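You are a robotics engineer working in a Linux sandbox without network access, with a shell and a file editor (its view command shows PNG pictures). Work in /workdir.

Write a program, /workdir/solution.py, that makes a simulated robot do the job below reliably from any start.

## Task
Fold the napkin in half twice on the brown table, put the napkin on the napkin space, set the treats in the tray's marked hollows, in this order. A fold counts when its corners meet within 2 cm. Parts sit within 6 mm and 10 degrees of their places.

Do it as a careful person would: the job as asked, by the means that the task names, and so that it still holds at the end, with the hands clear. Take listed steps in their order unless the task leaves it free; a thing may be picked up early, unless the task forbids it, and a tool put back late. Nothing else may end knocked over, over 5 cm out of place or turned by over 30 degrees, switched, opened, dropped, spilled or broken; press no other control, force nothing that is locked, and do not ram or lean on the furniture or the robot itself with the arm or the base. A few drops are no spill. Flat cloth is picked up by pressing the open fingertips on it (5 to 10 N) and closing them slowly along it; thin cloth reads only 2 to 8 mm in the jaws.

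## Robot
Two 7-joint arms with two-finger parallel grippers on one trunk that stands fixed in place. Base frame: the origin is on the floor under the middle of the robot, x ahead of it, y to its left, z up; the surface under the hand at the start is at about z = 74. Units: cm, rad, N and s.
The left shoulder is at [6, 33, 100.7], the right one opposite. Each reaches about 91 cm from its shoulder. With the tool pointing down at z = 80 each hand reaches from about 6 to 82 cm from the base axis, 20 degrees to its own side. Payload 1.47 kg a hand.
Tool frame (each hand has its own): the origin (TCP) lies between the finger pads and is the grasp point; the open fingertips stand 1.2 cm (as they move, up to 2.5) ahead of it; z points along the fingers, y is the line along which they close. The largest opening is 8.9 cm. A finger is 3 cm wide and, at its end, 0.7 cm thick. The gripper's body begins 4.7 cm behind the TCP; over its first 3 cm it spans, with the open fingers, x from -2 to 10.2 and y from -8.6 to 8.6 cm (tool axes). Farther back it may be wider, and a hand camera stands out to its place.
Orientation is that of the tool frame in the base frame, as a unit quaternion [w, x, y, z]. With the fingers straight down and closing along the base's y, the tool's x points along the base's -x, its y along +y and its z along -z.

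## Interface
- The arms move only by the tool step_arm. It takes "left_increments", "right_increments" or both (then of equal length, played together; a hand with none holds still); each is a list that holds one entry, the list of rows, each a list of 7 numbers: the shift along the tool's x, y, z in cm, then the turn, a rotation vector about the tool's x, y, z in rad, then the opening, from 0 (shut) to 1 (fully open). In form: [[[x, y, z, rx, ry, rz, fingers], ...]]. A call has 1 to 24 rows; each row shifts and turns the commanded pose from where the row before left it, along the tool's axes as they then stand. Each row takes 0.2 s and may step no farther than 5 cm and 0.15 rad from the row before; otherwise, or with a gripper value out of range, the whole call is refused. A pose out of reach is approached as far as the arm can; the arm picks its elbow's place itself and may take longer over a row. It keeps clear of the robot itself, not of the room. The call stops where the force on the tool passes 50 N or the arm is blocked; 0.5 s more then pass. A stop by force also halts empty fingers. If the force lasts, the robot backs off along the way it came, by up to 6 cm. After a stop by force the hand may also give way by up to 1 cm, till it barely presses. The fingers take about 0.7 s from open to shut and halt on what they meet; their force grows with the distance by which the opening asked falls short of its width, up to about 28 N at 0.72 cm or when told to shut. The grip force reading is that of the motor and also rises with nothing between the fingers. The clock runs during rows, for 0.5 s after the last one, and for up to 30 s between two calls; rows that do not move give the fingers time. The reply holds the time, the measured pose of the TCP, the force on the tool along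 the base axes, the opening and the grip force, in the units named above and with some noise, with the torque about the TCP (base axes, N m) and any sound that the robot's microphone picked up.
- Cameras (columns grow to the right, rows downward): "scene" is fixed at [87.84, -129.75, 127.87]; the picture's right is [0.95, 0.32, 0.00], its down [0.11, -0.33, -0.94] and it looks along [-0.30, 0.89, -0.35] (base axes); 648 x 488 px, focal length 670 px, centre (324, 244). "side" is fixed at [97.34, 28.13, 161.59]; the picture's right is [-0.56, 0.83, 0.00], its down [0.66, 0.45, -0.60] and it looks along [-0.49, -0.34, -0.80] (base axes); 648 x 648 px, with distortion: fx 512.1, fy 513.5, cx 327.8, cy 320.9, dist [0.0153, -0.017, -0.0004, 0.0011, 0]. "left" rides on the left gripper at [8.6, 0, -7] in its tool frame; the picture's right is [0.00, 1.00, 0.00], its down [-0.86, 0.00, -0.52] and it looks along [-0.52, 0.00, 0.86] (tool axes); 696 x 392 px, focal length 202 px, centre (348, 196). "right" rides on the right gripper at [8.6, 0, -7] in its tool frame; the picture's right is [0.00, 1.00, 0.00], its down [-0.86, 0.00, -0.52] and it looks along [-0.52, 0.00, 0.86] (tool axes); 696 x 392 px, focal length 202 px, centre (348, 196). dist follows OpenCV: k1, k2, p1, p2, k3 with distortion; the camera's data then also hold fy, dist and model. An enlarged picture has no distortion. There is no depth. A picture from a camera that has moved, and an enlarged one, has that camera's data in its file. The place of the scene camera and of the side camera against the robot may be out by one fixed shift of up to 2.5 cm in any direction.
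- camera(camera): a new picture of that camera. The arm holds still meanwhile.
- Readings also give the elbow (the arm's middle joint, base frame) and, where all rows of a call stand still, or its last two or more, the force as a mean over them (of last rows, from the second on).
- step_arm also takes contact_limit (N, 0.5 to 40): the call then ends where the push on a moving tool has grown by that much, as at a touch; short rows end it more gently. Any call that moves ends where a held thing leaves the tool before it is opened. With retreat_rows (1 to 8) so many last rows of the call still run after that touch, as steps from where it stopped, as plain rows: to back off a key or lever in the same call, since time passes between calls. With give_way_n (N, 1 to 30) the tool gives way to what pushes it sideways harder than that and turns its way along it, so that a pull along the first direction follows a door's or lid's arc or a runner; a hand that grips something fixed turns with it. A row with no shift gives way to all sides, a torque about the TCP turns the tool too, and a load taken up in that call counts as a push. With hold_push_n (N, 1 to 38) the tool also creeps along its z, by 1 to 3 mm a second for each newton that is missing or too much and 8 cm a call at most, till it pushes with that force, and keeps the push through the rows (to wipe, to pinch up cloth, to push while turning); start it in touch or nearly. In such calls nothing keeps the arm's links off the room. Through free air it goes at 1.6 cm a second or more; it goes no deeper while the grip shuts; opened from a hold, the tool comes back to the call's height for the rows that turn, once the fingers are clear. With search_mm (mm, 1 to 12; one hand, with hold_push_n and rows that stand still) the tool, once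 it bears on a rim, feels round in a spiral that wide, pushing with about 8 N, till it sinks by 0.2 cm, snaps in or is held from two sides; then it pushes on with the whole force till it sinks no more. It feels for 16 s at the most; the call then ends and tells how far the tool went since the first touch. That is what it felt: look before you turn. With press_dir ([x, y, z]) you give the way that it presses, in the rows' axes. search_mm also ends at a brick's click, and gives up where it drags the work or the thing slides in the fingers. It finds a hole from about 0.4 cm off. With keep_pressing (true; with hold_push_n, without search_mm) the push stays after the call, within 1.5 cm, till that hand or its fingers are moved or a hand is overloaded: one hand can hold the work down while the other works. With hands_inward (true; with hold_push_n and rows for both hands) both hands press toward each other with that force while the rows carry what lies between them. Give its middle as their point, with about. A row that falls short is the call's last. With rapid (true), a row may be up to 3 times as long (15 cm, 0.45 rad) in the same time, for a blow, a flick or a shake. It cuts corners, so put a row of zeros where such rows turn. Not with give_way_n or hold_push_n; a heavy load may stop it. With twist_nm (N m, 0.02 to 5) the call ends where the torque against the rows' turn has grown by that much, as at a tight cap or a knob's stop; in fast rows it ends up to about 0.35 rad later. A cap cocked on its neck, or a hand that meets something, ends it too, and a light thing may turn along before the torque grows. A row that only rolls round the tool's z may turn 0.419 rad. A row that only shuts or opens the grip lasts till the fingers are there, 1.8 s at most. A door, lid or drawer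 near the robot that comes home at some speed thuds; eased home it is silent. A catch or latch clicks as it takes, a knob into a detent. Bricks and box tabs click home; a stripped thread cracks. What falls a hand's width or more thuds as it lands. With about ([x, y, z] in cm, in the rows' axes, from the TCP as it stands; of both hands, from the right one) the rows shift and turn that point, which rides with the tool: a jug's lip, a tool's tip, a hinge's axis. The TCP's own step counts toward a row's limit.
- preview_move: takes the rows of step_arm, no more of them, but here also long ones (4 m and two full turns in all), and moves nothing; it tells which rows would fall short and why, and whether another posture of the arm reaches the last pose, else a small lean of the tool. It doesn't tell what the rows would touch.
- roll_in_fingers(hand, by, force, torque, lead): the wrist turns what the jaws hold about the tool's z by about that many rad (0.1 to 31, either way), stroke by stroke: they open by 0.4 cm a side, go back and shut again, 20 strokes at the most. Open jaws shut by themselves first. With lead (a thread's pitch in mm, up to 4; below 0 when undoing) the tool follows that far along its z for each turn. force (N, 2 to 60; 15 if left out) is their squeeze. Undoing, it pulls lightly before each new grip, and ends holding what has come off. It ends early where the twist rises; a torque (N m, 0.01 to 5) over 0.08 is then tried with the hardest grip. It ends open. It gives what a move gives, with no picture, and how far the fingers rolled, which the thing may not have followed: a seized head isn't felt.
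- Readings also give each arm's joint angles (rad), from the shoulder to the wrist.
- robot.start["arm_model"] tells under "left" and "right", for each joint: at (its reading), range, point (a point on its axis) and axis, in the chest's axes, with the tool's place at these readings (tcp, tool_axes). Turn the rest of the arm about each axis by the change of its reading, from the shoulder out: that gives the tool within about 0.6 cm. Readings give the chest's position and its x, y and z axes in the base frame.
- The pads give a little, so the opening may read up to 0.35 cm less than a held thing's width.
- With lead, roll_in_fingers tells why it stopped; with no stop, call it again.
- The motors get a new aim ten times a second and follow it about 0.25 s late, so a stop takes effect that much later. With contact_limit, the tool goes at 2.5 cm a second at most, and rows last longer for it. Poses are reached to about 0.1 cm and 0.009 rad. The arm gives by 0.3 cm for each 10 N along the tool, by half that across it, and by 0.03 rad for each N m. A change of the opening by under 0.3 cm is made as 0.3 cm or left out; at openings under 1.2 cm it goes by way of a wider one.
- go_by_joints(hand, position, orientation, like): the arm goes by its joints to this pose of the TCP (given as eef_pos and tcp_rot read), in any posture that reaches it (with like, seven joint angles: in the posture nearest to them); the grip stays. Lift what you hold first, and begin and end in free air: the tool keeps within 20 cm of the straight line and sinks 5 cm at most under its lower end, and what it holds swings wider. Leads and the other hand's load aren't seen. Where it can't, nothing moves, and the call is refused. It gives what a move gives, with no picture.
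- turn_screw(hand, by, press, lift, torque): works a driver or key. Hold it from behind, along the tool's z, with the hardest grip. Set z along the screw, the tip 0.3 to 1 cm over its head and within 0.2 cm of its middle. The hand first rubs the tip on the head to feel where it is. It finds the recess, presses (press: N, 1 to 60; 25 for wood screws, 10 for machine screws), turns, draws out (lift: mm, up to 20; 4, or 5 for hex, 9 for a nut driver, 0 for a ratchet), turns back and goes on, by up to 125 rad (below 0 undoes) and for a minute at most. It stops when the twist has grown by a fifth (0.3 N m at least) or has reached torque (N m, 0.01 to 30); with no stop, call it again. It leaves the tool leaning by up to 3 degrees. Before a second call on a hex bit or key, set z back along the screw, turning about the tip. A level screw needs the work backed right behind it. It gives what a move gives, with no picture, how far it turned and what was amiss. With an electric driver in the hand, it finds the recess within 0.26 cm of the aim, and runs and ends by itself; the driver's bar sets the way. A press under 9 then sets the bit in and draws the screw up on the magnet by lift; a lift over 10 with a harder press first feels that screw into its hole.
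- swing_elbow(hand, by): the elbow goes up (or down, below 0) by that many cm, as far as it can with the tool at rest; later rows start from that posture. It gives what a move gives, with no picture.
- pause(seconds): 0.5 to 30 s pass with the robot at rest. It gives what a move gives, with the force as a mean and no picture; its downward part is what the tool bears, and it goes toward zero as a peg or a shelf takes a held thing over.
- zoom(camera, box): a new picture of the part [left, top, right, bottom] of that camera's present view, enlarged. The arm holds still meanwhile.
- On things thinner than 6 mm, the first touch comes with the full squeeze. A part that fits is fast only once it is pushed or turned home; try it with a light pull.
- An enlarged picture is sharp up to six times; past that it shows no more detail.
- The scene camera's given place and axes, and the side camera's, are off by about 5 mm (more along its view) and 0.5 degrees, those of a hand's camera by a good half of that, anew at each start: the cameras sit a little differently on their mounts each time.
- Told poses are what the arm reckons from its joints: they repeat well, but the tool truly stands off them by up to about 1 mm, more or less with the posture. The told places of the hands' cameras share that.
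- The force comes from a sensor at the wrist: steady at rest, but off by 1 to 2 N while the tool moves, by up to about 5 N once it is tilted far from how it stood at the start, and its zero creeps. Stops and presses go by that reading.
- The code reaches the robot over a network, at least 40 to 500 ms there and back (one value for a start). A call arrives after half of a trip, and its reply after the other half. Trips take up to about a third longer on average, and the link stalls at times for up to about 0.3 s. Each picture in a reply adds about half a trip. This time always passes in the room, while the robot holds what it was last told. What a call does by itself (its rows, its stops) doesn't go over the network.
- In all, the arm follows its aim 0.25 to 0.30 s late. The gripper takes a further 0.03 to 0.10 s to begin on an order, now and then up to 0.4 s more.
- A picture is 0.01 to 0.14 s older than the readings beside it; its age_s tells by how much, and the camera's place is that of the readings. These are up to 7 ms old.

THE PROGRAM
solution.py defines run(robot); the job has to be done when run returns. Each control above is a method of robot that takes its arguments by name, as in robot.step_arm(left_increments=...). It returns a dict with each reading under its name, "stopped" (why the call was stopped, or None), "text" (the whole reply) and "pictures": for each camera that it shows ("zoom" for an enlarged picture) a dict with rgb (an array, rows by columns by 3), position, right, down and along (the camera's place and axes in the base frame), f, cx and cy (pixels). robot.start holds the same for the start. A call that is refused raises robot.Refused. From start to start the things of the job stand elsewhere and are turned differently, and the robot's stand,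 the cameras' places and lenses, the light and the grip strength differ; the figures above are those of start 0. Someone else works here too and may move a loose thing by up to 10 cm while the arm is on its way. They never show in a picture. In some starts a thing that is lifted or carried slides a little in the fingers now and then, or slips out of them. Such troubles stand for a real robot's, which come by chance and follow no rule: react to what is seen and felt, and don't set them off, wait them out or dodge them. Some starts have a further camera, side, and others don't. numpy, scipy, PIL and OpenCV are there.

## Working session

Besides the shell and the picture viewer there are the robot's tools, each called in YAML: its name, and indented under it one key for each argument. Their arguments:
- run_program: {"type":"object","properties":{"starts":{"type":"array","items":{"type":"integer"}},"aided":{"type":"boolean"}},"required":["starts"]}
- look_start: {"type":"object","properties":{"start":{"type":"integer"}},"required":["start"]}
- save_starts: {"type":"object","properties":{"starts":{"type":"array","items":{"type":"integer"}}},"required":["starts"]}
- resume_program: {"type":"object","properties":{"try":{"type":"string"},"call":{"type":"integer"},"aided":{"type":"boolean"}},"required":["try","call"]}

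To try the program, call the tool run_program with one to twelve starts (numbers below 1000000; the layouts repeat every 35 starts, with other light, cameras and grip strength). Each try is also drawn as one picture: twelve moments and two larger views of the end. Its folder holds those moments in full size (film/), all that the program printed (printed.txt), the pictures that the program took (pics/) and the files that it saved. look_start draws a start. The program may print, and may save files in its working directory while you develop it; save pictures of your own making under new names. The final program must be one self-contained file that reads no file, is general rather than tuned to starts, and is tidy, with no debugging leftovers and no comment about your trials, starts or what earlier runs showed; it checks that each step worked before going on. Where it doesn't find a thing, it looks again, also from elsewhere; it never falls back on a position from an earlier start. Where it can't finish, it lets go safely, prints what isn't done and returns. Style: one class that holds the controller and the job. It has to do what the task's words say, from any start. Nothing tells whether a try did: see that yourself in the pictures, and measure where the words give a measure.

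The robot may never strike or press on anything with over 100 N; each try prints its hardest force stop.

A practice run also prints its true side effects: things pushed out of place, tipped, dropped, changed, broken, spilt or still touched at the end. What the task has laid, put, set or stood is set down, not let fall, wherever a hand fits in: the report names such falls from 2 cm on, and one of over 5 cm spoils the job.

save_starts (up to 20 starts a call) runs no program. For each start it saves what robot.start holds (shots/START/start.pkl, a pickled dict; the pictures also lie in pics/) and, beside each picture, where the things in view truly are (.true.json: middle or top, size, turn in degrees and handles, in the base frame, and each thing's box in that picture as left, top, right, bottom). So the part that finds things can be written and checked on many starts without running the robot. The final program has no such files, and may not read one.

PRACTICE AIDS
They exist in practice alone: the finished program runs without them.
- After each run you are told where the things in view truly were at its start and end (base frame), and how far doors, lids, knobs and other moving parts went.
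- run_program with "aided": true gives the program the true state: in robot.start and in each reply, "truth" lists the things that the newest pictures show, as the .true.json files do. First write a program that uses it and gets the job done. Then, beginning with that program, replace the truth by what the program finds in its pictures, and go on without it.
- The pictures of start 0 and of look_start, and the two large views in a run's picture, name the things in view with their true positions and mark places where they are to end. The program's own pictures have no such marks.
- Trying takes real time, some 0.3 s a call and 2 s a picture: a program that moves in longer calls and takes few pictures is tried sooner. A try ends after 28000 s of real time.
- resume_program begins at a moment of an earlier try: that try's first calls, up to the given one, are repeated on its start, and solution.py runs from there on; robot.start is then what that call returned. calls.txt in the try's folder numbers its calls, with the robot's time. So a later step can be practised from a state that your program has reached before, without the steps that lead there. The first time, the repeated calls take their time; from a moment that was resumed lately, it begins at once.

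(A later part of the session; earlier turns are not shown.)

```bash
cd /workdir; for s in 2675 2710 2708; do echo == $s; grep -E "napkin|stray|slide|CLOTH|scoop|STOPPED|SHORT" runs/067_start$s/log.txt | tail -22 | cut -c1-220; ls runs/067_start$s/pics | grep png | tail -6 | tr '\n' ' '; done; cat mont.py
```

```text
== 2675
0|0 VAR scoop
4|8 napkin (32.00 32.00) 0.87 [39.06  6.74 74.  ] 183
45|78 napkin (32.00 32.00) 0.66 [38.95 13.07 74.  ] 183
46|78 napkin (32.00 32.00) 0.54 [39.16  0.38 74.  ] 183
58|110 napkin (32.00 16.00) 0.82 [46.51  5.18 74.  ] 199.96
58|110 stray 0.00
59|110 CLOTH strip gap 0.30 along [-16.1  15.6  15.7 -16.2] across [7.4 7.7 7.7 7.7] z [74.  74.  74.1 74.2] top 75.20 open 0.49 ctr [-0.2  0.3  0.2] at [46.51  5.18 74.  ] 199.96
64|122 napkin (32.00 16.00) 0.76 [46.96  5.13 74.  ] 199.96
65|122 napkin (32.00 16.00) 0.81 [46.64  5.37 74.  ] 199.96
69|142 SHORT {'left': array([-0.2,  0. , -0.5]), 'right': array([-0.2, -0.1, -0.6])} time_s: 141.7 | left_eef_pos: [62.1, 20.04, 90.02] | left_tcp_rot: [0.205, 0.577, 0.782, 0.117] | left_ft_force: [-0.9, 0.1, -0.8] | le
78|159 napkin (16.00 16.00) 0.75 [49.63  9.43 74.  ] 201.80
78|159 stray 0.00
79|159 CLOTH square gap 0.64 along [-8.1 -7.8 -7.6 -7.8] across [7.6 7.4 7.9 7.9] z [74.  74.  74.  74.2] top 76.20 open 0.23 ctr [-0.6  0.3  0.4] at [49.63  9.43 74.  ] 201.80
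81|163 slide right 0.23 [55.63  9.78 74.  ] [-23.28  -9.57   0.  ] 75.28
90|184 napkin (16.00 16.00) 0.47 [30.39  0.8  74.  ] 275.08
90|184 stray None
92|186 napkin (16.00 16.00) 0.47 [30.4   0.76 74.  ] 275.08
92|186 stray None
94|188 napkin (16.00 16.00) 0.46 [30.32  0.73 74.  ] 275.08
94|188 stray None
95|188 CLOTH square gap 0.71 along [-8.6 -8.2 -8.  -8.2] across [7.8 7.7 8.2 8.1] z [74.1 74.1 74.  74.2] top 77.90 open 0.16 ctr [-2.9  0.5  1. ] at [31.16 -5.68 74.  ] 277.08
099_zoom.png 101_zoom.png 112_zoom.png 115_zoom.png 117_zoom.png 118_zoom.png == 2710
4|9 napkin (32.00 32.00) 0.86 [38.4   6.68 74.  ] 181
45|86 napkin (32.00 32.00) 0.59 [38.9   6.72 74.  ] 181
46|86 napkin (32.00 32.00) 0.58 [39.31  0.73 74.  ] 181
58|118 napkin (32.00 16.00) 0.87 [46.55  5.41 74.  ] 199.59
58|118 stray 0.00
59|118 CLOTH strip gap 0.46 along [-15.8  16.   16.  -15.9] across [7.6 8.  7.8 8. ] z [74.1 74.  74.2 74.2] top 75.70 open 0.50 ctr [0.  0.5 0.2] at [46.55  5.41 74.  ] 199.59
64|130 napkin (32.00 16.00) 0.77 [46.56  5.1  74.  ] 199.59
65|130 napkin (32.00 16.00) 0.83 [46.44  5.55 74.  ] 199.59
69|150 SHORT {'left': array([-0. , -0. , -0.6]), 'right': array([-0.2, -0.2, -0.5])} time_s: 150.3 | left_eef_pos: [60.82, 19.47, 89.9] | left_tcp_rot: [0.202, 0.567, 0.79, 0.119] | left_ft_force: [-0.2, -0.2, -1.1] | le
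78|170 napkin (16.00 16.00) 0.78 [48.83  8.82 74.  ] 201.66
78|170 stray 0.00
79|170 CLOTH square gap 1.18 along [-8.1 -8.  -7.1 -7.6] across [7.8 7.7 7.6 8.1] z [75.  74.6 74.4 75. ] top 77.10 open 0.23 ctr [-0.3  0.8  0.6] at [48.83  8.82 74.  ] 201.66
81|174 slide right 0.23 [54.82  9.16 74.  ] [-22.42  -8.9    0.  ] 75.65
90|196 napkin (16.00 16.00) 0.41 [30.72  1.43 74.  ] 279.31
90|196 stray None
92|198 napkin (16.00 16.00) 0.42 [30.68  1.4  74.  ] 279.31
92|198 stray None
94|201 napkin (16.00 16.00) 0.43 [30.7   1.41 74.  ] 279.31
94|201 stray None
95|201 CLOTH square gap 1.11 along [-9.  -8.9 -7.9 -8.7] across [7.9 7.8 7.6 8.2] z [74.1 74.  74.  74.1] top 78.50 open 0.13 ctr [-3.7  0.8  1. ] at [31.25 -5.63 74.  ] 277.31
103_zoom.png 105_zoom.png 116_zoom.png 118_zoom.png 121_zoom.png 122_zoom.png == 2708
32|53 napkin (32.00 32.00) 0.63 [45.56 16.55 74.  ] 179
44|83 napkin (32.00 16.00) 0.87 [48.48  9.88 74.  ] 198.87
44|83 stray 0.00
45|83 CLOTH strip gap 0.22 along [-16.1  15.9  15.9 -16. ] across [7.8 7.9 7.9 8. ] z [74.  74.  74.2 74.1] top 75.40 open 0.49 ctr [-0.2  0.6  0.2] at [48.48  9.88 74.  ] 198.87
50|94 napkin (32.00 16.00) 0.76 [48.66  9.58 74.  ] 198.87
51|94 napkin (32.00 16.00) 0.84 [48.29 10.12 74.  ] 198.87
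55|116 SHORT {'left': array([-0. ,  0.1, -0.5]), 'right': array([-0.1, -0.1, -0.6])} time_s: 116.5 | left_eef_pos: [62.2, 20.63, 90.0] | left_tcp_rot: [0.203, 0.571, 0.786, 0.119] | left_ft_force: [-0.1, -0.4, 0.1] | lef
64|135 napkin (16.00 16.00) 0.77 [49.46 10.04 74.  ] 202.55
64|135 stray 0.00
65|135 CLOTH square gap 0.46 along [-8.1 -7.7 -7.7 -8. ] across [8.3 8.2 8.3 8. ] z [74.1 74.1 74.  74.2] top 76.00 open 0.23 ctr [-0.7  0.9  0.4] at [49.46 10.04 74.  ] 202.55
67|138 slide right 0.18 [55.46 10.47 74.  ] [-14.09   5.43   0.  ] 68.19
76|159 napkin (16.00 16.00) 0.78 [39.59 10.39 74.  ] 270.74
76|159 stray 0.00
77|159 CLOTH square gap 0.49 along [-7.9 -7.5 -7.5 -7.7] across [8.4 8.3 8.5 8.1] z [74.1 74.1 74.  74.2] top 75.60 open 0.23 ctr [-0.6  0.8  0.4] at [39.59 10.39 74.  ] 270.74
81|170 scoop 0.20 nip
86|182 napkin (16.00 16.00) 0.49 [ 40.27 -24.19  75.  ] 264.74
86|182 stray None
88|184 napkin (16.00 16.00) 0.47 [ 40.22 -24.16  75.  ] 264.74
88|184 stray None
90|187 napkin (16.00 16.00) 0.47 [ 40.23 -24.23  75.  ] 264.74
90|187 stray None
91|187 CLOTH tray gap 1.25 along [-5.5 -4.8 -5.8 -5.2] across [9.3 9.1 8.4 8.1] z [74.8 74.8 74.8 75. ] top 77.50 open 0.20 ctr [0.8 1.2 0.3] at [ 39.96 -22.31  75.  ] 270.74
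097_zoom.png 098_zoom.png 109_zoom.png 111_zoom.png 113_zoom.png 114_zoom.png import sys,glob,cv2,numpy as np,re
pre=sys.argv[1]; sel=list(map(int,sys.argv[2].split(','))); sc=float(sys.argv[3]) if len(sys.argv)>3 else 1; per=int(sys.argv[4]) if len(sys.argv)>4 else 1
rows=[]
for r in sorted(glob.glob(f'runs/{pre}_start*'),key=lambda x:int(x.split('start')[1])):
    if len(sys.argv)>5 and r.split('start')[1] not in sys.argv[5].split(','): continue
    im=cv2.imread(r+'/sheet.png')
    if im is None: continue
    cells=[im[y:y+300,x:x+400] for y in range(0,im.shape[0],300) for x in range(0,1600,400)]
    cells=[c for c in cells if c.any()]
    row=np.hstack([cells[i] if -len(cells)<=i<len(cells) else cells[0]*0 for i in sel]); cv2.putText(row,r.split('start')[1],(4,290),0,.9,(0,255,255),2); rows.append(row)
rows+=[rows[0]*0]*(-len(rows)%per)
M=np.vstack([np.hstack(rows[i:i+per]) for i in range(0,len(rows),per)])
cv2.imwrite('v/m.png',cv2.resize(M,None,fx=sc,fy=sc,interpolation=cv2.INTER_AREA))
```

```bash
cd /workdir; cat src/e_thing_vision.py src/h_treats.py
```

```text
    # -------------------------------------------- seeing the tray and treats

    def candidates(self, picture, outline, feature, near, radius, angles):
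        """Likely (score, centre, bearing) of an outline within a radius of a place, the best first."""
        scale = 3
        reach = int(np.ceil(np.linalg.norm(outline[:, :2], axis=1).max() * scale)) + 1
        view, places = self.top_view(picture, near, 0, (radius + reach / scale,) * 2, scale)
        slope = np.stack([ndimage.gaussian_filter(feature(view), 0.9, order=o, truncate=3) for o in ((1, 0), (0, 1))], -1)
        slope = np.nan_to_num(slope / np.sqrt((slope ** 2).sum(-1, keepdims=True) + (0.15 / scale) ** 2))
        scores = []
        for angle in angles:
            kernel = np.zeros((2 * reach + 1, 2 * reach + 1, 2), np.float32)
            cells = np.round(placed(outline, 0, angle)[:, :2] * scale).astype(int) + reach
            np.add.at(kernel, tuple(cells.T), placed(outline[:, 2:], 0, angle)[:, :2] / len(outline))
            scores.append(cv2.matchTemplate(slope.astype(np.float32), kernel, cv2.TM_CCORR))
        best, turned = np.max(scores, axis=0), np.argmax(scores, axis=0)
        peaks = np.argwhere((best == ndimage.maximum_filter(best, 2 * scale + 1)) & (best > 0.25))
        found = [(best[r, c], places[r + reach, c + reach], angles[turned[r, c]]) for r, c in peaks]
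        return sorted(found, key=lambda one: -one[0])[:40]

    def snap(self, picture, outline, feature, centre, angle, bulge=0.):
        """Fit an outline to the edges near it; gives the share of it that is seen, the centre and the bearing."""
        leverage = outline[:, 0] * outline[:, 3] - outline[:, 1] * outline[:, 2]
        sight = centre - picture['position']
        for span in (0.7, 0.4, 0.3):
            offsets = np.arange(-span, span + 0.01, 0.025)
            normals = placed(outline[:, 2:], 0, angle)
            swell = bulge * (np.hypot(1, normals @ sight / sight[2]) - 1)
            lines = placed(outline, centre, angle)[:, None] + (offsets - swell[:, None])[..., None] * normals[:, None]
            rise = np.gradient(feature(self.sample(picture, lines, 0.06)), 0.025, axis=1)
            in_view = max(np.isfinite(rise).all(1).sum(), 0.6 * len(outline))
            rise = ndimage.gaussian_filter1d(np.nan_to_num(rise), 2, axis=1)
            gaps, strength = offsets[rise.argmax(1)], np.clip(rise.max(1) / 0.6, 0, 1) ** 2
            effect = np.c_[normals[:, :2], leverage, np.ones(len(outline))]
            change, weight = np.zeros(4), strength
            for tolerance in (0.4, 0.2, 0.1, 0.07, 0.07):
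                change = np.linalg.solve(effect.T * weight @ effect + 0.05 * np.eye(4), effect.T * weight @ gaps)
                weight = strength / (1 + ((gaps - effect @ change) / tolerance) ** 2)
            centre, angle = centre + at(change, 0), angle + np.degrees(change[2])
        seen = (np.abs(gaps - effect @ change) < 0.15) & (strength > 0.15)
        return seen.sum() / in_view * (-0.2 - 0.12 * (bulge > 0) < change[3] < 0.22), centre, angle

    def find_tray(self, picture, near, radius):
        """Enter the tray's place if the picture shows it; the treats that sit in it go along."""
        outline = np.concatenate([TRAY_FRAME] + [HOLLOWS[name] for name in HOLLOWS if name not in self.seated])
        angles = self.tray[1] + np.arange(-36, 37, 2.) if self.tray else np.arange(0, 360, 2.)
        found = self.candidates(picture, outline, brightness, at(near, TRAY_TOP), radius, angles)
        fits = [self.snap(picture, outline, brightness, centre, angle + flip)
                for _, centre, angle in found[:3] for flip in ((0,) if self.tray else (0, 180))]
        share, *tray = max(fits, key=lambda fit: fit[0], default=(0,))
        self.note('tray', share, self.tray and tray and (tray[0] - self.tray[0], tray[1] - self.tray[1]))
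        if share > 0.5:
            self.tray = tuple(tray)
            for name in self.seated:
                self.treats[name] = self.hollow(name, TRAY_FLOOR + TREATS[name].level), self.tray[1] + 90
        return share > 0.5

    def looks_like(self, picture, name, centre, angle):
        """Whether the colours within a found outline are those of the treat."""
        treat = TREATS[name]
        if name == 'pie':
            star, filling = ([centre + r * heading(angle + a + 72 * n) for n in range(5)] for r, a in ((0.8, 0), (1.6, 36)))
            light, dark = np.median(self.sample(picture, np.array([star, filling]))[..., 1], axis=1)
            return dark < 0.62 * light
        if name == FALLEN:
            cap, body = redness(self.sample(picture, placed([[(x, y) for y in (-1, 0, 1)] for x in (4.85, 0)], centre, angle)))
            return np.median(cap) > 0.3 and np.median(body) < 0.12
        red, green, _ = self.sample(picture, placed(np.multiply.outer((1.2, 1.45), treat.outline[:, :2]), centre, angle)).T
        if np.mean(green > 1.1 * red) > 0.08 and name in ('apple', 'milk'):  # a square of the plaid
            return False
        if name == 'milk':
            red, green, blue = self.sample(picture, placed(ring(2.2)[None], centre - 5.2 * UP, 0))[0].T
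            if np.mean((blue > 0.55 * red) & (green > 0.7 * red) & (green > 70)) < 0.4:
                return False
        inside = placed(np.multiply.outer((0.35, 0.55, 0.75), treat.outline[:, :2]), centre, angle)
        red, green, blue = self.sample(picture, inside).T
        if name == 'orange' and np.nanpercentile(red, 10) < 0.55 * np.nanpercentile(red, 85):
            return False
        tint, glare = (green - blue) / np.maximum(red - blue, 1), red > 225
        coloured = np.where(glare, red > 1.3 * blue, (red > 1.6 * blue) & (red > 1.33 * green))
        return np.mean(coloured & (treat.tint[0] < tint) & (tint < treat.tint[1] * np.where(glare, 1.2, 1))) > 0.55

    def find_treat(self, picture, name, near, radius, floor=TABLE, allowed=lambda place: True):
        """(centre, bearing) of a treat that stands on the given floor near a place, or None."""
        treat, fits = TREATS[name], []
        near = at(near, floor + treat.level)
        for feature in treat.features:
            found = self.candidates(picture, treat.outline, feature, near, radius, treat.turns)
            for score, centre, angle in [one for one in found if one[0] > treat.least and allowed(one[1])][:6]:
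                if self.looks_like(picture, name, centre, angle):
                    share, centre, angle = self.snap(picture, treat.outline, feature, centre, angle, treat.bulge)
                    if share > 0.65 and (radius < 5 or score + share > treat.least + 0.9):
                        fits.append((score + share, centre, angle))
        return max(fits, key=lambda fit: fit[0])[1:] if fits else None

    def stem_evidence(self, picture, name, centre):
        """For each of DIRECTIONS, how much the picture speaks for or against the fruit's stem lying that way."""
        treat = TREATS[name]
        centre = max((self.snap(picture, treat.outline, feature, centre, 0, treat.bulge) for feature in treat.features),
                     key=lambda fit: fit[0])[1]
        sight = picture['position'] - centre
        scale = picture['f'] / np.linalg.norm(sight)
        red = np.log(ndimage.gaussian_filter(picture['rgb'][..., 0] + 20., 0.04 * scale))
        dark = ndimage.maximum_filter(ndimage.black_tophat(red, int(0.8 * scale)), int(0.3 * scale) | 1)
        dark = ndimage.gaussian_filter(np.minimum(dark, 0.4), 0.12 * scale)
        seen = self.sample(dict(picture, rgb=dark), (centre + STEMS[name] * DIRECTIONS)[None])[0]
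        facing = np.clip(3 * DIRECTIONS @ sight / np.linalg.norm(sight), 0, 1)
        return facing * np.nan_to_num(seen - 0.15)

    def on_tray(self, point):
        return outside(point, *self.tray, TRAY_SIZE) < 0

    def on_bare_table(self, point):
        return not self.on_tray(point) and outside(point, *self.napkin) > 1

    def note_treats(self, picture, near):
        """Enter the treats that a wide view shows on the bare table; gives their names."""
        found = {name: self.find_treat(picture, name, near, 45, allowed=self.on_bare_table)
                 for name in WANTED if name not in self.seated}
        found = {name: place for name, place in found.items() if place}
        self.treats.update(found)
        return set(found)

    # ------------------------------------------------------ finding a treat

    def refresh(self, names):
        """Look again where these treats stand, from further places while some are not seen; gives those."""
        known = [self.treats[name][0] for name in names if name in self.treats]
        unseen = {name for name in names if name not in self.treats or not self.on_tray(self.treats[name][0])}
        for spot in [np.mean(known, axis=0) if known else (68, -22), (70, -38), (68, -6)]:
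            if unseen:
                unseen -= self.note_treats(self.look('right', at(spot, TABLE), 30, 46), spot)
        return unseen

    def hunt(self, name, spot):
        """Enter where a wide view of a spot shows the treat, on the table or astray on the tray."""
        view = self.look('right', at(spot, TABLE), 30, 48)
        self.find_tray(view, self.tray[0], 12)
        found = (self.find_treat(view, name, spot, 45, allowed=self.on_bare_table)
                 or self.find_treat(view, name, spot, 30, TRAY_TOP, self.on_tray))
        if found:
            self.treats[name] = found
        return bool(found)

    def sight(self, name):
        """Enter a treat's exact place, as seen from straight above; False if it is not near where it was."""
        for _ in range(3):
            near = self.treats[name][0]
            floor = self.floor_under(name, near)
            views = (self.look('right', at(near, floor + TREATS[name].level), 14, 28, 0, slant) for slant in (0, -22))
            if not (found := next(filter(None, (self.find_treat(view, name, near, 13, floor) for view in views)), None)):
                break
            self.treats[name] = found
            if apart(found[0], near) < 2.5 and floor == self.floor_under(name, found[0]):
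                return True
        return False

    def locate(self, name):
        """The middle of a treat, hunted for if it is not where it was last seen."""
        spots = [(70, -30), (66, 0), (62, -55), self.tray[0], (48, 25)]
        if name in self.treats:
            if self.sight(name):
                return self.treats[name][0]
            if name == 'milk':
                self.raise_bottle()
            spots.insert(0, self.treats[name][0])
        if not any(self.hunt(name, spot) and self.sight(name) for spot in spots):
            raise Failed(f'I cannot find the {name}')
        return self.treats[name][0]

    def floor_under(self, name, point):
        if not self.on_tray(point):
            return TABLE
        in_space = (point - self.tray[0]) @ heading(self.tray[1]) < 1.3
        return TRAY_FLOOR + 0.5 if in_space or apart(point, self.hollow(name, 0)) < 1.3 else TRAY_TOP

    def find_stem(self, name, unseen):
        """Which way a fruit's stem points; if it shows from no side, the direction given for that."""
        centre, evidence = self.treats[name][0], 0
        for swing, slant in (0, 0), (0, -35), (0, 35), (90, 0):
            view = self.look('right', centre, 5, 24, swing, slant)
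            evidence = evidence + self.stem_evidence(view, name, centre)
            stem = DIRECTIONS[evidence.argmax()]
            self.note('stem', name, slant, evidence.max(), tilt(stem), bearing(stem))
            if tilt(stem) < ASKEW and evidence.max() > 0.1:
                break
        return stem if evidence.max() > 0.1 else unseen

    def sits(self, view, name):
        """Whether a picture of the tray shows the treat in its hollow."""
        hollow = self.hollow(name, TRAY_FLOOR + TREATS[name].level)
        found = self.find_treat(view, name, hollow, 3, TRAY_FLOOR)
        self.note('sits', name, found and (found[0] - hollow, wrap(found[1] - self.tray[1] - 90, 180)))
        return bool(found) and apart(found[0], hollow) < (0.38 if name == 'carrot' else 0.48)

    def inspect(self, names):
        """Look which of these treats sit in their hollows; a doubtful one is looked at from elsewhere too."""
        view = self.view_tray(10, 36)
        self.seated |= set(names)
        for name in [name for name in names if not self.sits(view, name)]:
            for swing, slant in (30, 0), (0, -22):
                view = self.look('right', self.hollow(name, TRAY_FLOOR + TREATS[name].level), 20, 34, swing, slant)
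                self.find_tray(view, self.tray[0], 12)
                if self.sits(view, name):
                    break
            else:
                self.seated.remove(name)

    # ----------------------------------------------------- handling a treat

    def best_hold(self, hand, name, centre, floor, axis, leans, rolls=(0,)):
        """The (merit, side, lean, roll) that is within reach and keeps the hand farthest from the other treats."""
        out, obstacles = self.outward(hand, centre), self.obstacles(name)
        swings = [wrap(axis + k - out) for k in (0, 180)] if name in LONG else range(-120, 121, 10)
        options = []
        for swing, lean, roll in itertools.product(swings, leans, rolls):
            position, axes = holding(name, centre, floor, out + swing, lean, roll)
            strain = max(self.strain(hand, position + z * UP, axes) for z in (0, 8)) + max(abs(swing) - 155, 0)
            room = clearance(position, axes, TREATS[name].width + 2, obstacles)
            merit = min(room, 2.5) - 3 * strain - abs(swing) / 200 - abs(lean - 14) / 30 - abs(roll) / 20
            options.append((merit, out + swing, lean, roll))
        return max(options)

    def plan_pick(self, hand, name):
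        centre, angle = self.treats[name]
        leans = range(2, 33 if apart(centre, self.shoulder(hand)) < EASY_REACH else 57, 6)
        rolls = range(-24, 25, 8) if name in LONG else (0,)
        return self.best_hold(hand, name, centre, self.floor_under(name, centre), angle, leans, rolls)

    def holds(self, hand, name):
        treat = TREATS[name]
        return treat.squeeze + 0.12 < self.width(hand) < treat.width + 0.6 and self.now[hand + '_finger_force'] > 1.5

    def grip(self, hand, name, position, axes):
        """Lower the open hand round a treat and shut it; if that fails, lift it clear again."""
        treat = TREATS[name]
        self.move(hand, position, step=0.5, contact_limit=8)
        if self.is_at(hand, position, axes):
            self.set_opening(hand, [*np.arange(treat.squeeze, treat.width + 1.15, 0.4)[::-1], treat.squeeze])
            if self.holds(hand, name):
                return True
        self.let_go(hand, treat.width + 2.2)
        return False

    def let_go(self, hand, opening):
        position, axes = self.pose(hand)
        self.set_opening(hand, [*np.linspace(self.width(hand), opening, 5)[1:], opening])
        self.follow([{hand: (position + z * UP, axes, None)} for z in (1, 3, 11)], step=3)

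    def pick(self, hand, name, wary):
        """Take a treat, if wary only after a last look that it is still there; True if it is held."""
        treat, (centre, angle) = TREATS[name], self.treats[name]
        position, axes = holding(name, centre, self.floor_under(name, centre), *self.plan_pick(hand, name)[1:])
        if not self.travel(hand, position + (treat.height - treat.grip + 3) * UP, axes, treat.width + 2.2):
            return False
        view = self.shoot(hand, centre, 8)
        fits = [self.snap(view, treat.outline, feature, centre, angle, treat.bulge) for feature in treat.features]
        self.note('again', name, [(share, again - centre) for share, again, _ in fits])
        if wary and not any(share > 0.5 and apart(again, centre) < 0.7 for share, again, _ in fits):
            return False
        return self.grip(hand, name, position, axes)

    def lowest_route(self, hand, name, start, end):
        """Path for a held treat that bends round the others, and the level to keep its underside at."""
        others, share = self.obstacles(name), np.linspace(0, 1, 13)[:, None]
        lowest = TRAY_TOP + 1.5 if len(self.treats) >= len(WANTED) else TABLE + 6
        routes = []
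        for bend in 0, -4, 4, -8, 8, -12, 12:
            path = start + share * (end - start) + bend * np.sin(np.pi * share) * heading(bearing(end - start) + 90)
            gaps = np.linalg.norm(others[:, None, :2] - path[None, 2:-2, :2], axis=2).min(1)
            level = max(lowest, others[gaps < (8.5 if name in LONG else 6.5), 2].max(initial=0) + 1.2,
                        others[gaps < 12, 2].max(initial=0) - 4)
            far = max(apart(point, self.shoulder(hand)) - apart(start, self.shoulder(hand)) for point in path)
            if bend == 0 or (far < 2 and path[:, 0].min() > end[0] - 2):
                routes.append((level + 0.1 * abs(bend), level, path))
        return min(routes, key=lambda route: route[0])[1:]

    def carry(self, hand, name, target, floor):
        """Carry the held treat low, to above the pose in which it would stand on the floor."""
        start, axes = self.pose(hand)
        level, path = self.lowest_route(hand, name, start, target[0])
        height = level + target[0][2] - floor
        swings = [wrap(bearing(a[:, 0]) - self.outward(hand, p)) for p, a in ((start, axes), target)]
        route = [(start + 0.7 * UP, axes), (at(start, height), axes)] if start[2] < height - 0.7 else []
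        for share, point in zip(np.linspace(0, 1, 13)[2::2], path[2::2]):
            side = self.outward(hand, point) + np.interp(share, (0, 1), swings)
            route.append((at(point, height), leaning(side + 180, lean_of(axes)) @ pointing_down(side)))
        self.follow([{hand: (*pose, None)} for pose in route], step=1.2 if name == 'milk' else 2.5)

    def put_down(self, hand, name, position, axes):
        """Set the held treat down with the hand in this pose."""
        self.carry(hand, name, (position, axes), self.floor_under(name, position))
        self.move(hand, position - 0.3 * UP, axes, step=0.3, contact_limit=4)
        self.let_go(hand, TREATS[name].width + 1.8)

    def free_shift(self, hand, name, position, axes, avoid):
        """The shift that takes a treat, held in this pose, to a free place on the table near the right arm."""
        treat, centre, things = TREATS[name], self.treats[name][0], self.things(name)
        needed, down = 3 + np.abs(treat.outline[:, :2]).max(), (TABLE - self.floor_under(name, centre)) * UP

        def cost(shift):
            room = np.linalg.norm((things - centre - shift)[:, :2], axis=1).min() * self.on_bare_table(centre + shift)
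            room = min([room] + [outside(centre + shift, *patch) - 1.5 for patch in avoid])
            crowding = max(0, needed - room, 1.5 - clearance(position + shift, axes, treat.width + 2, things),
                           *(self.bounds[0] + 6 - (centre + shift)[:2]), *((centre + shift)[:2] - self.bounds[1]))
            far = max(apart(centre + shift, self.shoulder('right')), 58) + np.linalg.norm(shift) / 3
            return far + 5 * (crowding + self.strain(hand, position + shift, axes))

        return min((length * heading(way) + down for length in range(1, 30, 3) for way in range(0, 360, 10)), key=cost)

    def fetch(self, name, wary, turned=0., avoid=()):
        """Bring a treat nearer and turn it by so many degrees, with the hand that reaches it best."""
        centre, angle = self.treats[name]
        hand = min(HANDS, key=lambda one: max(apart(centre, self.shoulder(one)), 70) + (one == 'left'))
        if hand == 'left':
            self.park('right')
        if self.pick(hand, name, wary):
            (position, axes), spin = self.pose(hand), turn(UP, turned)
            position, axes = centre + spin @ (position - centre), spin @ axes
            shift = self.free_shift(hand, name, position, axes, avoid)
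            self.note('fetch', hand, centre, shift, lean_of(axes), turned)
            self.put_down(hand, name, position + shift, axes)
            self.treats[name] = centre + shift, angle + turned
        if hand == 'left':
            self.park('left')

    def plan_pitch(self, name, stem):
        """(tilt that is left, first pose, last pose) of the best way to pitch a treat's stem or neck upward."""
        centre, wide = self.treats[name][0], TREATS[name].width + 2.2
        centre = at(centre, self.floor_under(name, centre) + TREATS[name].width / 2)
        things = self.obstacles(name) if self.on_tray(centre) else self.things(name)
        out = self.outward('right', centre)
        swings = wrap(bearing(stem) - out + np.array([0, 180])) if name == FALLEN else np.arange(-120, 121, 10)

        def poses(side, height):
            for lean in range(-40, 66, 5):
                axes = leaning(side + 180, lean) @ pointing_down(side)
                position = centre + height * UP - 1.3 * axes[:, 2]
                lowest = position[2] + min((axes @ corner)[2] for corner in ((10.5, 0, -4.7), (-4.5, 0, -7.7)))
                if (lowest > TABLE + 2 and not self.strain('right', position + 5 * UP, axes)
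                        and clearance(position, axes, wide, things) > 0.7):
                    yield position, axes

        options = [(tilt(last[1] @ first[1].T @ stem), first, last) for side in out + swings[np.abs(swings) < 150]
                   for first, last in itertools.product(poses(side, 0), poses(side, 2.95 if name == FALLEN else 0))]
        return min(options, key=lambda one: one[0] + sum(tilt(-axes[:, 2]) for _, axes in one[1:]) / 20, default=(180,))

    def turn_upright(self, name, stem):
        """Take a treat that lies askew, pitch it up and set it down; it is first moved if the arm lacks room for that."""
        (centre, angle), wide = self.treats[name], TREATS[name].width + 2.2
        left, *poses = self.plan_pitch(name, stem)
        self.note('upright', left, [(bearing(axes[:, 0]), lean_of(axes)) for _, axes in poses])
        if name == FALLEN and left > 3:
            self.fetch(name, True, wrap(self.outward('right', centre) + 90 - angle, 180))
        elif left > max(tilt(stem) - 35, 15) and not self.on_tray(centre):
            self.fetch(name, True)
        elif poses and self.travel('right', poses[0][0] + 5 * UP, poses[0][1], wide) and self.grip('right', name, *poses[0]):
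            rise = 2.5 if name == FALLEN else 1.2
            self.follow([{'right': (position + rise * UP, axes, None)} for position, axes in poses], step=0.5)
            self.move('right', poses[1][0] - 0.9 * UP, poses[1][1], step=0.15, contact_limit=3)
            self.let_go('right', wide)

    def raise_bottle(self):
        """Stand the milk up again if it has fallen over."""
        self.treats[FALLEN] = self.treats.pop('milk')
        for attempt in range(6):
            if not (self.sight(FALLEN) or not attempt and self.hunt(FALLEN, self.treats[FALLEN][0]) and self.sight(FALLEN)):
                break
            self.turn_upright(FALLEN, heading(self.treats[FALLEN][1]))
        self.treats['milk'] = at(self.treats.pop(FALLEN)[0], TABLE + TREATS['milk'].level), 0.

    def seat(self, name):
        """Carry the held treat to its hollow and set it down there; False if it is lost on the way."""
        origin = self.pose('right')
        floor, lean = TRAY_TOP if name == 'carrot' else TRAY_FLOOR, lean_of(origin[1])
        for _ in range(5):
            hollow = self.hollow(name, 0)
            side = self.best_hold('right', name, hollow, floor, self.tray[1] + 90, (lean,))[1]
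            self.carry('right', name, holding(name, hollow, floor, side, lean), floor)
            for rise in 0, 7, 14:
                if rise:
                    self.rise(['right'], 7)
                if not self.holds('right', name):
                    self.treats[name] = at(self.pose('right')[0], TABLE + TREATS[name].level), 0.
                    return False
                if self.find_tray(self.shoot('right', at(hollow, TRAY_TOP), 18 + rise), self.tray[0], 12):
                    break
            if apart(hollow, self.hollow(name, 0)) < 1:
                break
        if name == 'carrot':
            side += wrap(self.tray[1] + 90 - side, 180)
        position, axes = holding(name, self.hollow(name, 0), floor, side, lean)
        self.follow([{'right': (at(position, z), axes, None)} for z in (self.pose('right')[0][2], position[2] + 2.4)], step=2)
        self.move('right', position - 0.3 * UP, axes, step=0.15, contact_limit=4)
        high = self.pose('right')[0][2] - position[2]
        self.note('down', name, high, self.width('right'))
        if high > 1.6 and not self.now['stopped'] and self.holds('right', name):
            self.put_down('right', name, *origin)
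            return False
        if 0.75 < high < 1.6 and name in ('pie', 'milk') and self.holds('right', name):
            still = [[[0, 0, 0, 0, 0, 0, self.opening['right'] / FULL_OPENING]] * 3]
            self.call('step_arm', right_increments=still, hold_push_n=5, search_mm=5, press_dir=(-axes[2]).tolist())
            self.note('search', self.pose('right')[0] - position)
        self.treats[name] = self.hollow(name, TRAY_FLOOR + TREATS[name].level), self.tray[1] + 90
        self.let_go('right', TREATS[name].width + 1.8)
        return True

    def set_treat(self, name, attempt):
        """One try at a treat: it is fetched if it lies far off, turned up if askew, and else taken to its hollow."""
        wary, mind_stem = attempt % 3 < 2, name in STEMS and attempt < 8
        if apart(self.locate(name), self.shoulder('right')) > EASY_REACH:
            self.fetch(name, wary)
        elif mind_stem and tilt(stem := self.find_stem(name, heading(0) if attempt else UP)) > ASKEW:
            self.turn_upright(name, stem)
        elif self.pick('right', name, wary) and self.seat(name):
            self.inspect([name, *self.seated])
            if mind_stem and name in self.seated and tilt(self.find_stem(name, UP)) > ASKEW:
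                self.seated.remove(name)

    def set_treats(self):
        tries = dict.fromkeys(WANTED, 0)
        while waiting := [name for name in WANTED if name not in self.seated and tries[name] < 11]:
            unseen = self.refresh(waiting)
            ease = {name: 1.5 if name in unseen else min(self.plan_pick('right', name)[0], 0.8) for name in waiting}
            name = max(waiting, key=lambda one: ease[one] - tries[one] / 2)
            try:
                self.set_treat(name, tries[name])
            except Failed as trouble:
                print(f'{trouble}.')
                tries[name] += 3
            tries[name] += 1
        if missing := [name for name in WANTED if name not in self.seated]:
            raise Failed(f"I cannot seat the {', the '.join(missing)}")
```

```bash
cd /workdir; python - <<'E'
import cv2,numpy as np
L=[('2675','101'),('2675','112'),('2710','105'),('2710','116'),('2708','098'),('2708','109')]
ims=[cv2.imread(f'runs/067_start{s}/pics/{n}_zoom.png') for s,n in L]
M=np.vstack([np.hstack(ims[i:i+2]) for i in (0,2,4)])
cv2.imwrite('v/m.png',M)
E
grep -n "" runs/067_start2675/calls.txt | sed -n 78,92p | cut -c1-200; grep -E "^8[0-9]\|" runs/067_start2675/log.txt | cut -c1-700
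```

```text
78:78 159.4 s zoom
79:79 160.6 s zoom
80:80 162.7 s go_by_joints
81:81 162.8 s zoom
82:82 166.4 s go_by_joints
83:83 168.8 s step_arm
84:84 170.1 s step_arm
85:85 175.5 s step_arm
86:86 179.9 s step_arm
87:87 180.8 s step_arm
88:88 182.2 s step_arm
89:89 183.8 s go_by_joints
90:90 183.8 s zoom
91:91 185.7 s go_by_joints
92:92 185.7 s zoom
81|163 tray 0.73 ([-0.03  0.    0.  ] 0.15)
81|163 slide right 0.23 [55.63  9.78 74.  ] [-23.28  -9.57   0.  ] 75.28Traceback (most recent call last):
  File "<stdin>", line 4, in <module>
    return _nx.concatenate(arrs, 1, dtype=dtype, casting=casting)
           ~~~~~~~~~~~~~~~^^^^^^^^^^^^^^^^^^^^^^^^^^^^^^^^^^^^^^^
ValueError: all the input array dimensions except for the concatenation axis must match exactly, but along dimension 0, the array at index 0 has size 488 and the array at index 1 has size 392
```

View /workdir/v/m.png

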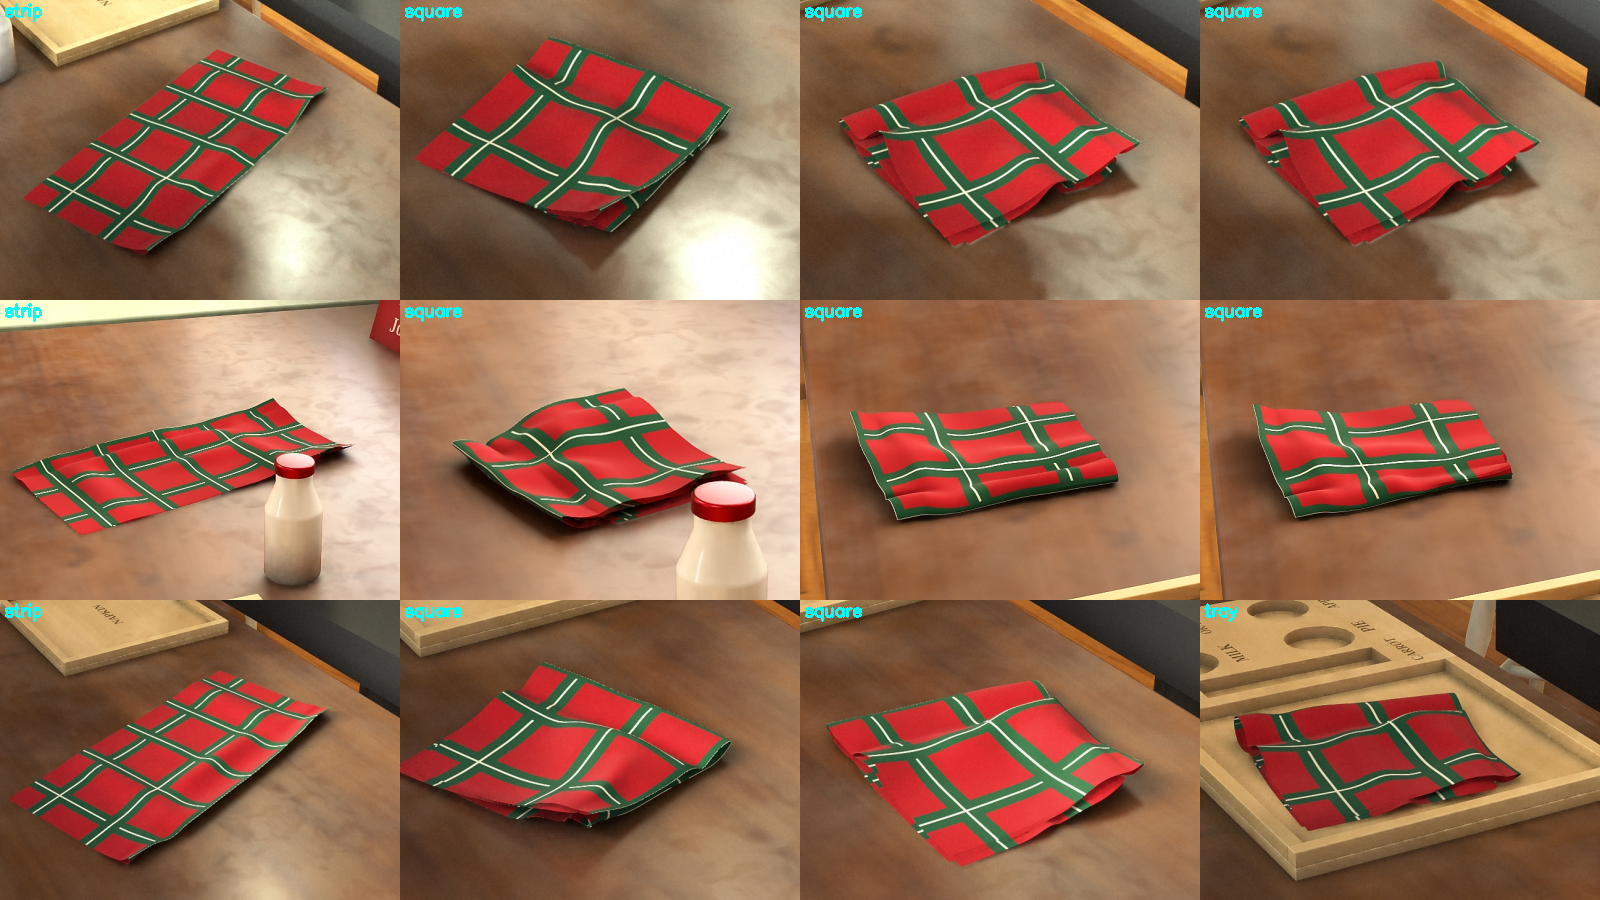

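```bash
cd /workdir; cat > pm.py <<'E'
import cv2,numpy as np,sys
pre=sys.argv[1]; per=int(sys.argv[2]); L=[a.split(':') for a in sys.argv[3:]]
ims=[]
for s,n in L:
    import glob
    f=glob.glob(f'runs/{pre}_start{s}/pics/{int(n):03d}_*.png')[0]
    im=cv2.imread(f); h=300; im=cv2.resize(im,(int(im.shape[1]*h/im.shape[0]),h),interpolation=cv2.INTER_AREA)
    c=np.zeros((300,533,3),np.uint8); c[:,:im.shape[1]]=im[:,:533]; cv2.putText(c,f'{s}:{n}',(4,290),0,.7,(0,255,255),2); ims.append(c)
ims+=[ims[0]*0]*(-len(ims)%per)
cv2.imwrite('v/m.png',np.vstack([np.hstack(ims[i:i+per]) for i in range(0,len(ims),per)]))
E
python pm.py 067 3 2675:99 2675:112 2675:118 2710:103 2710:116 2710:122 2708:97 2708:109 2708:114
```

```text
(no output)
```

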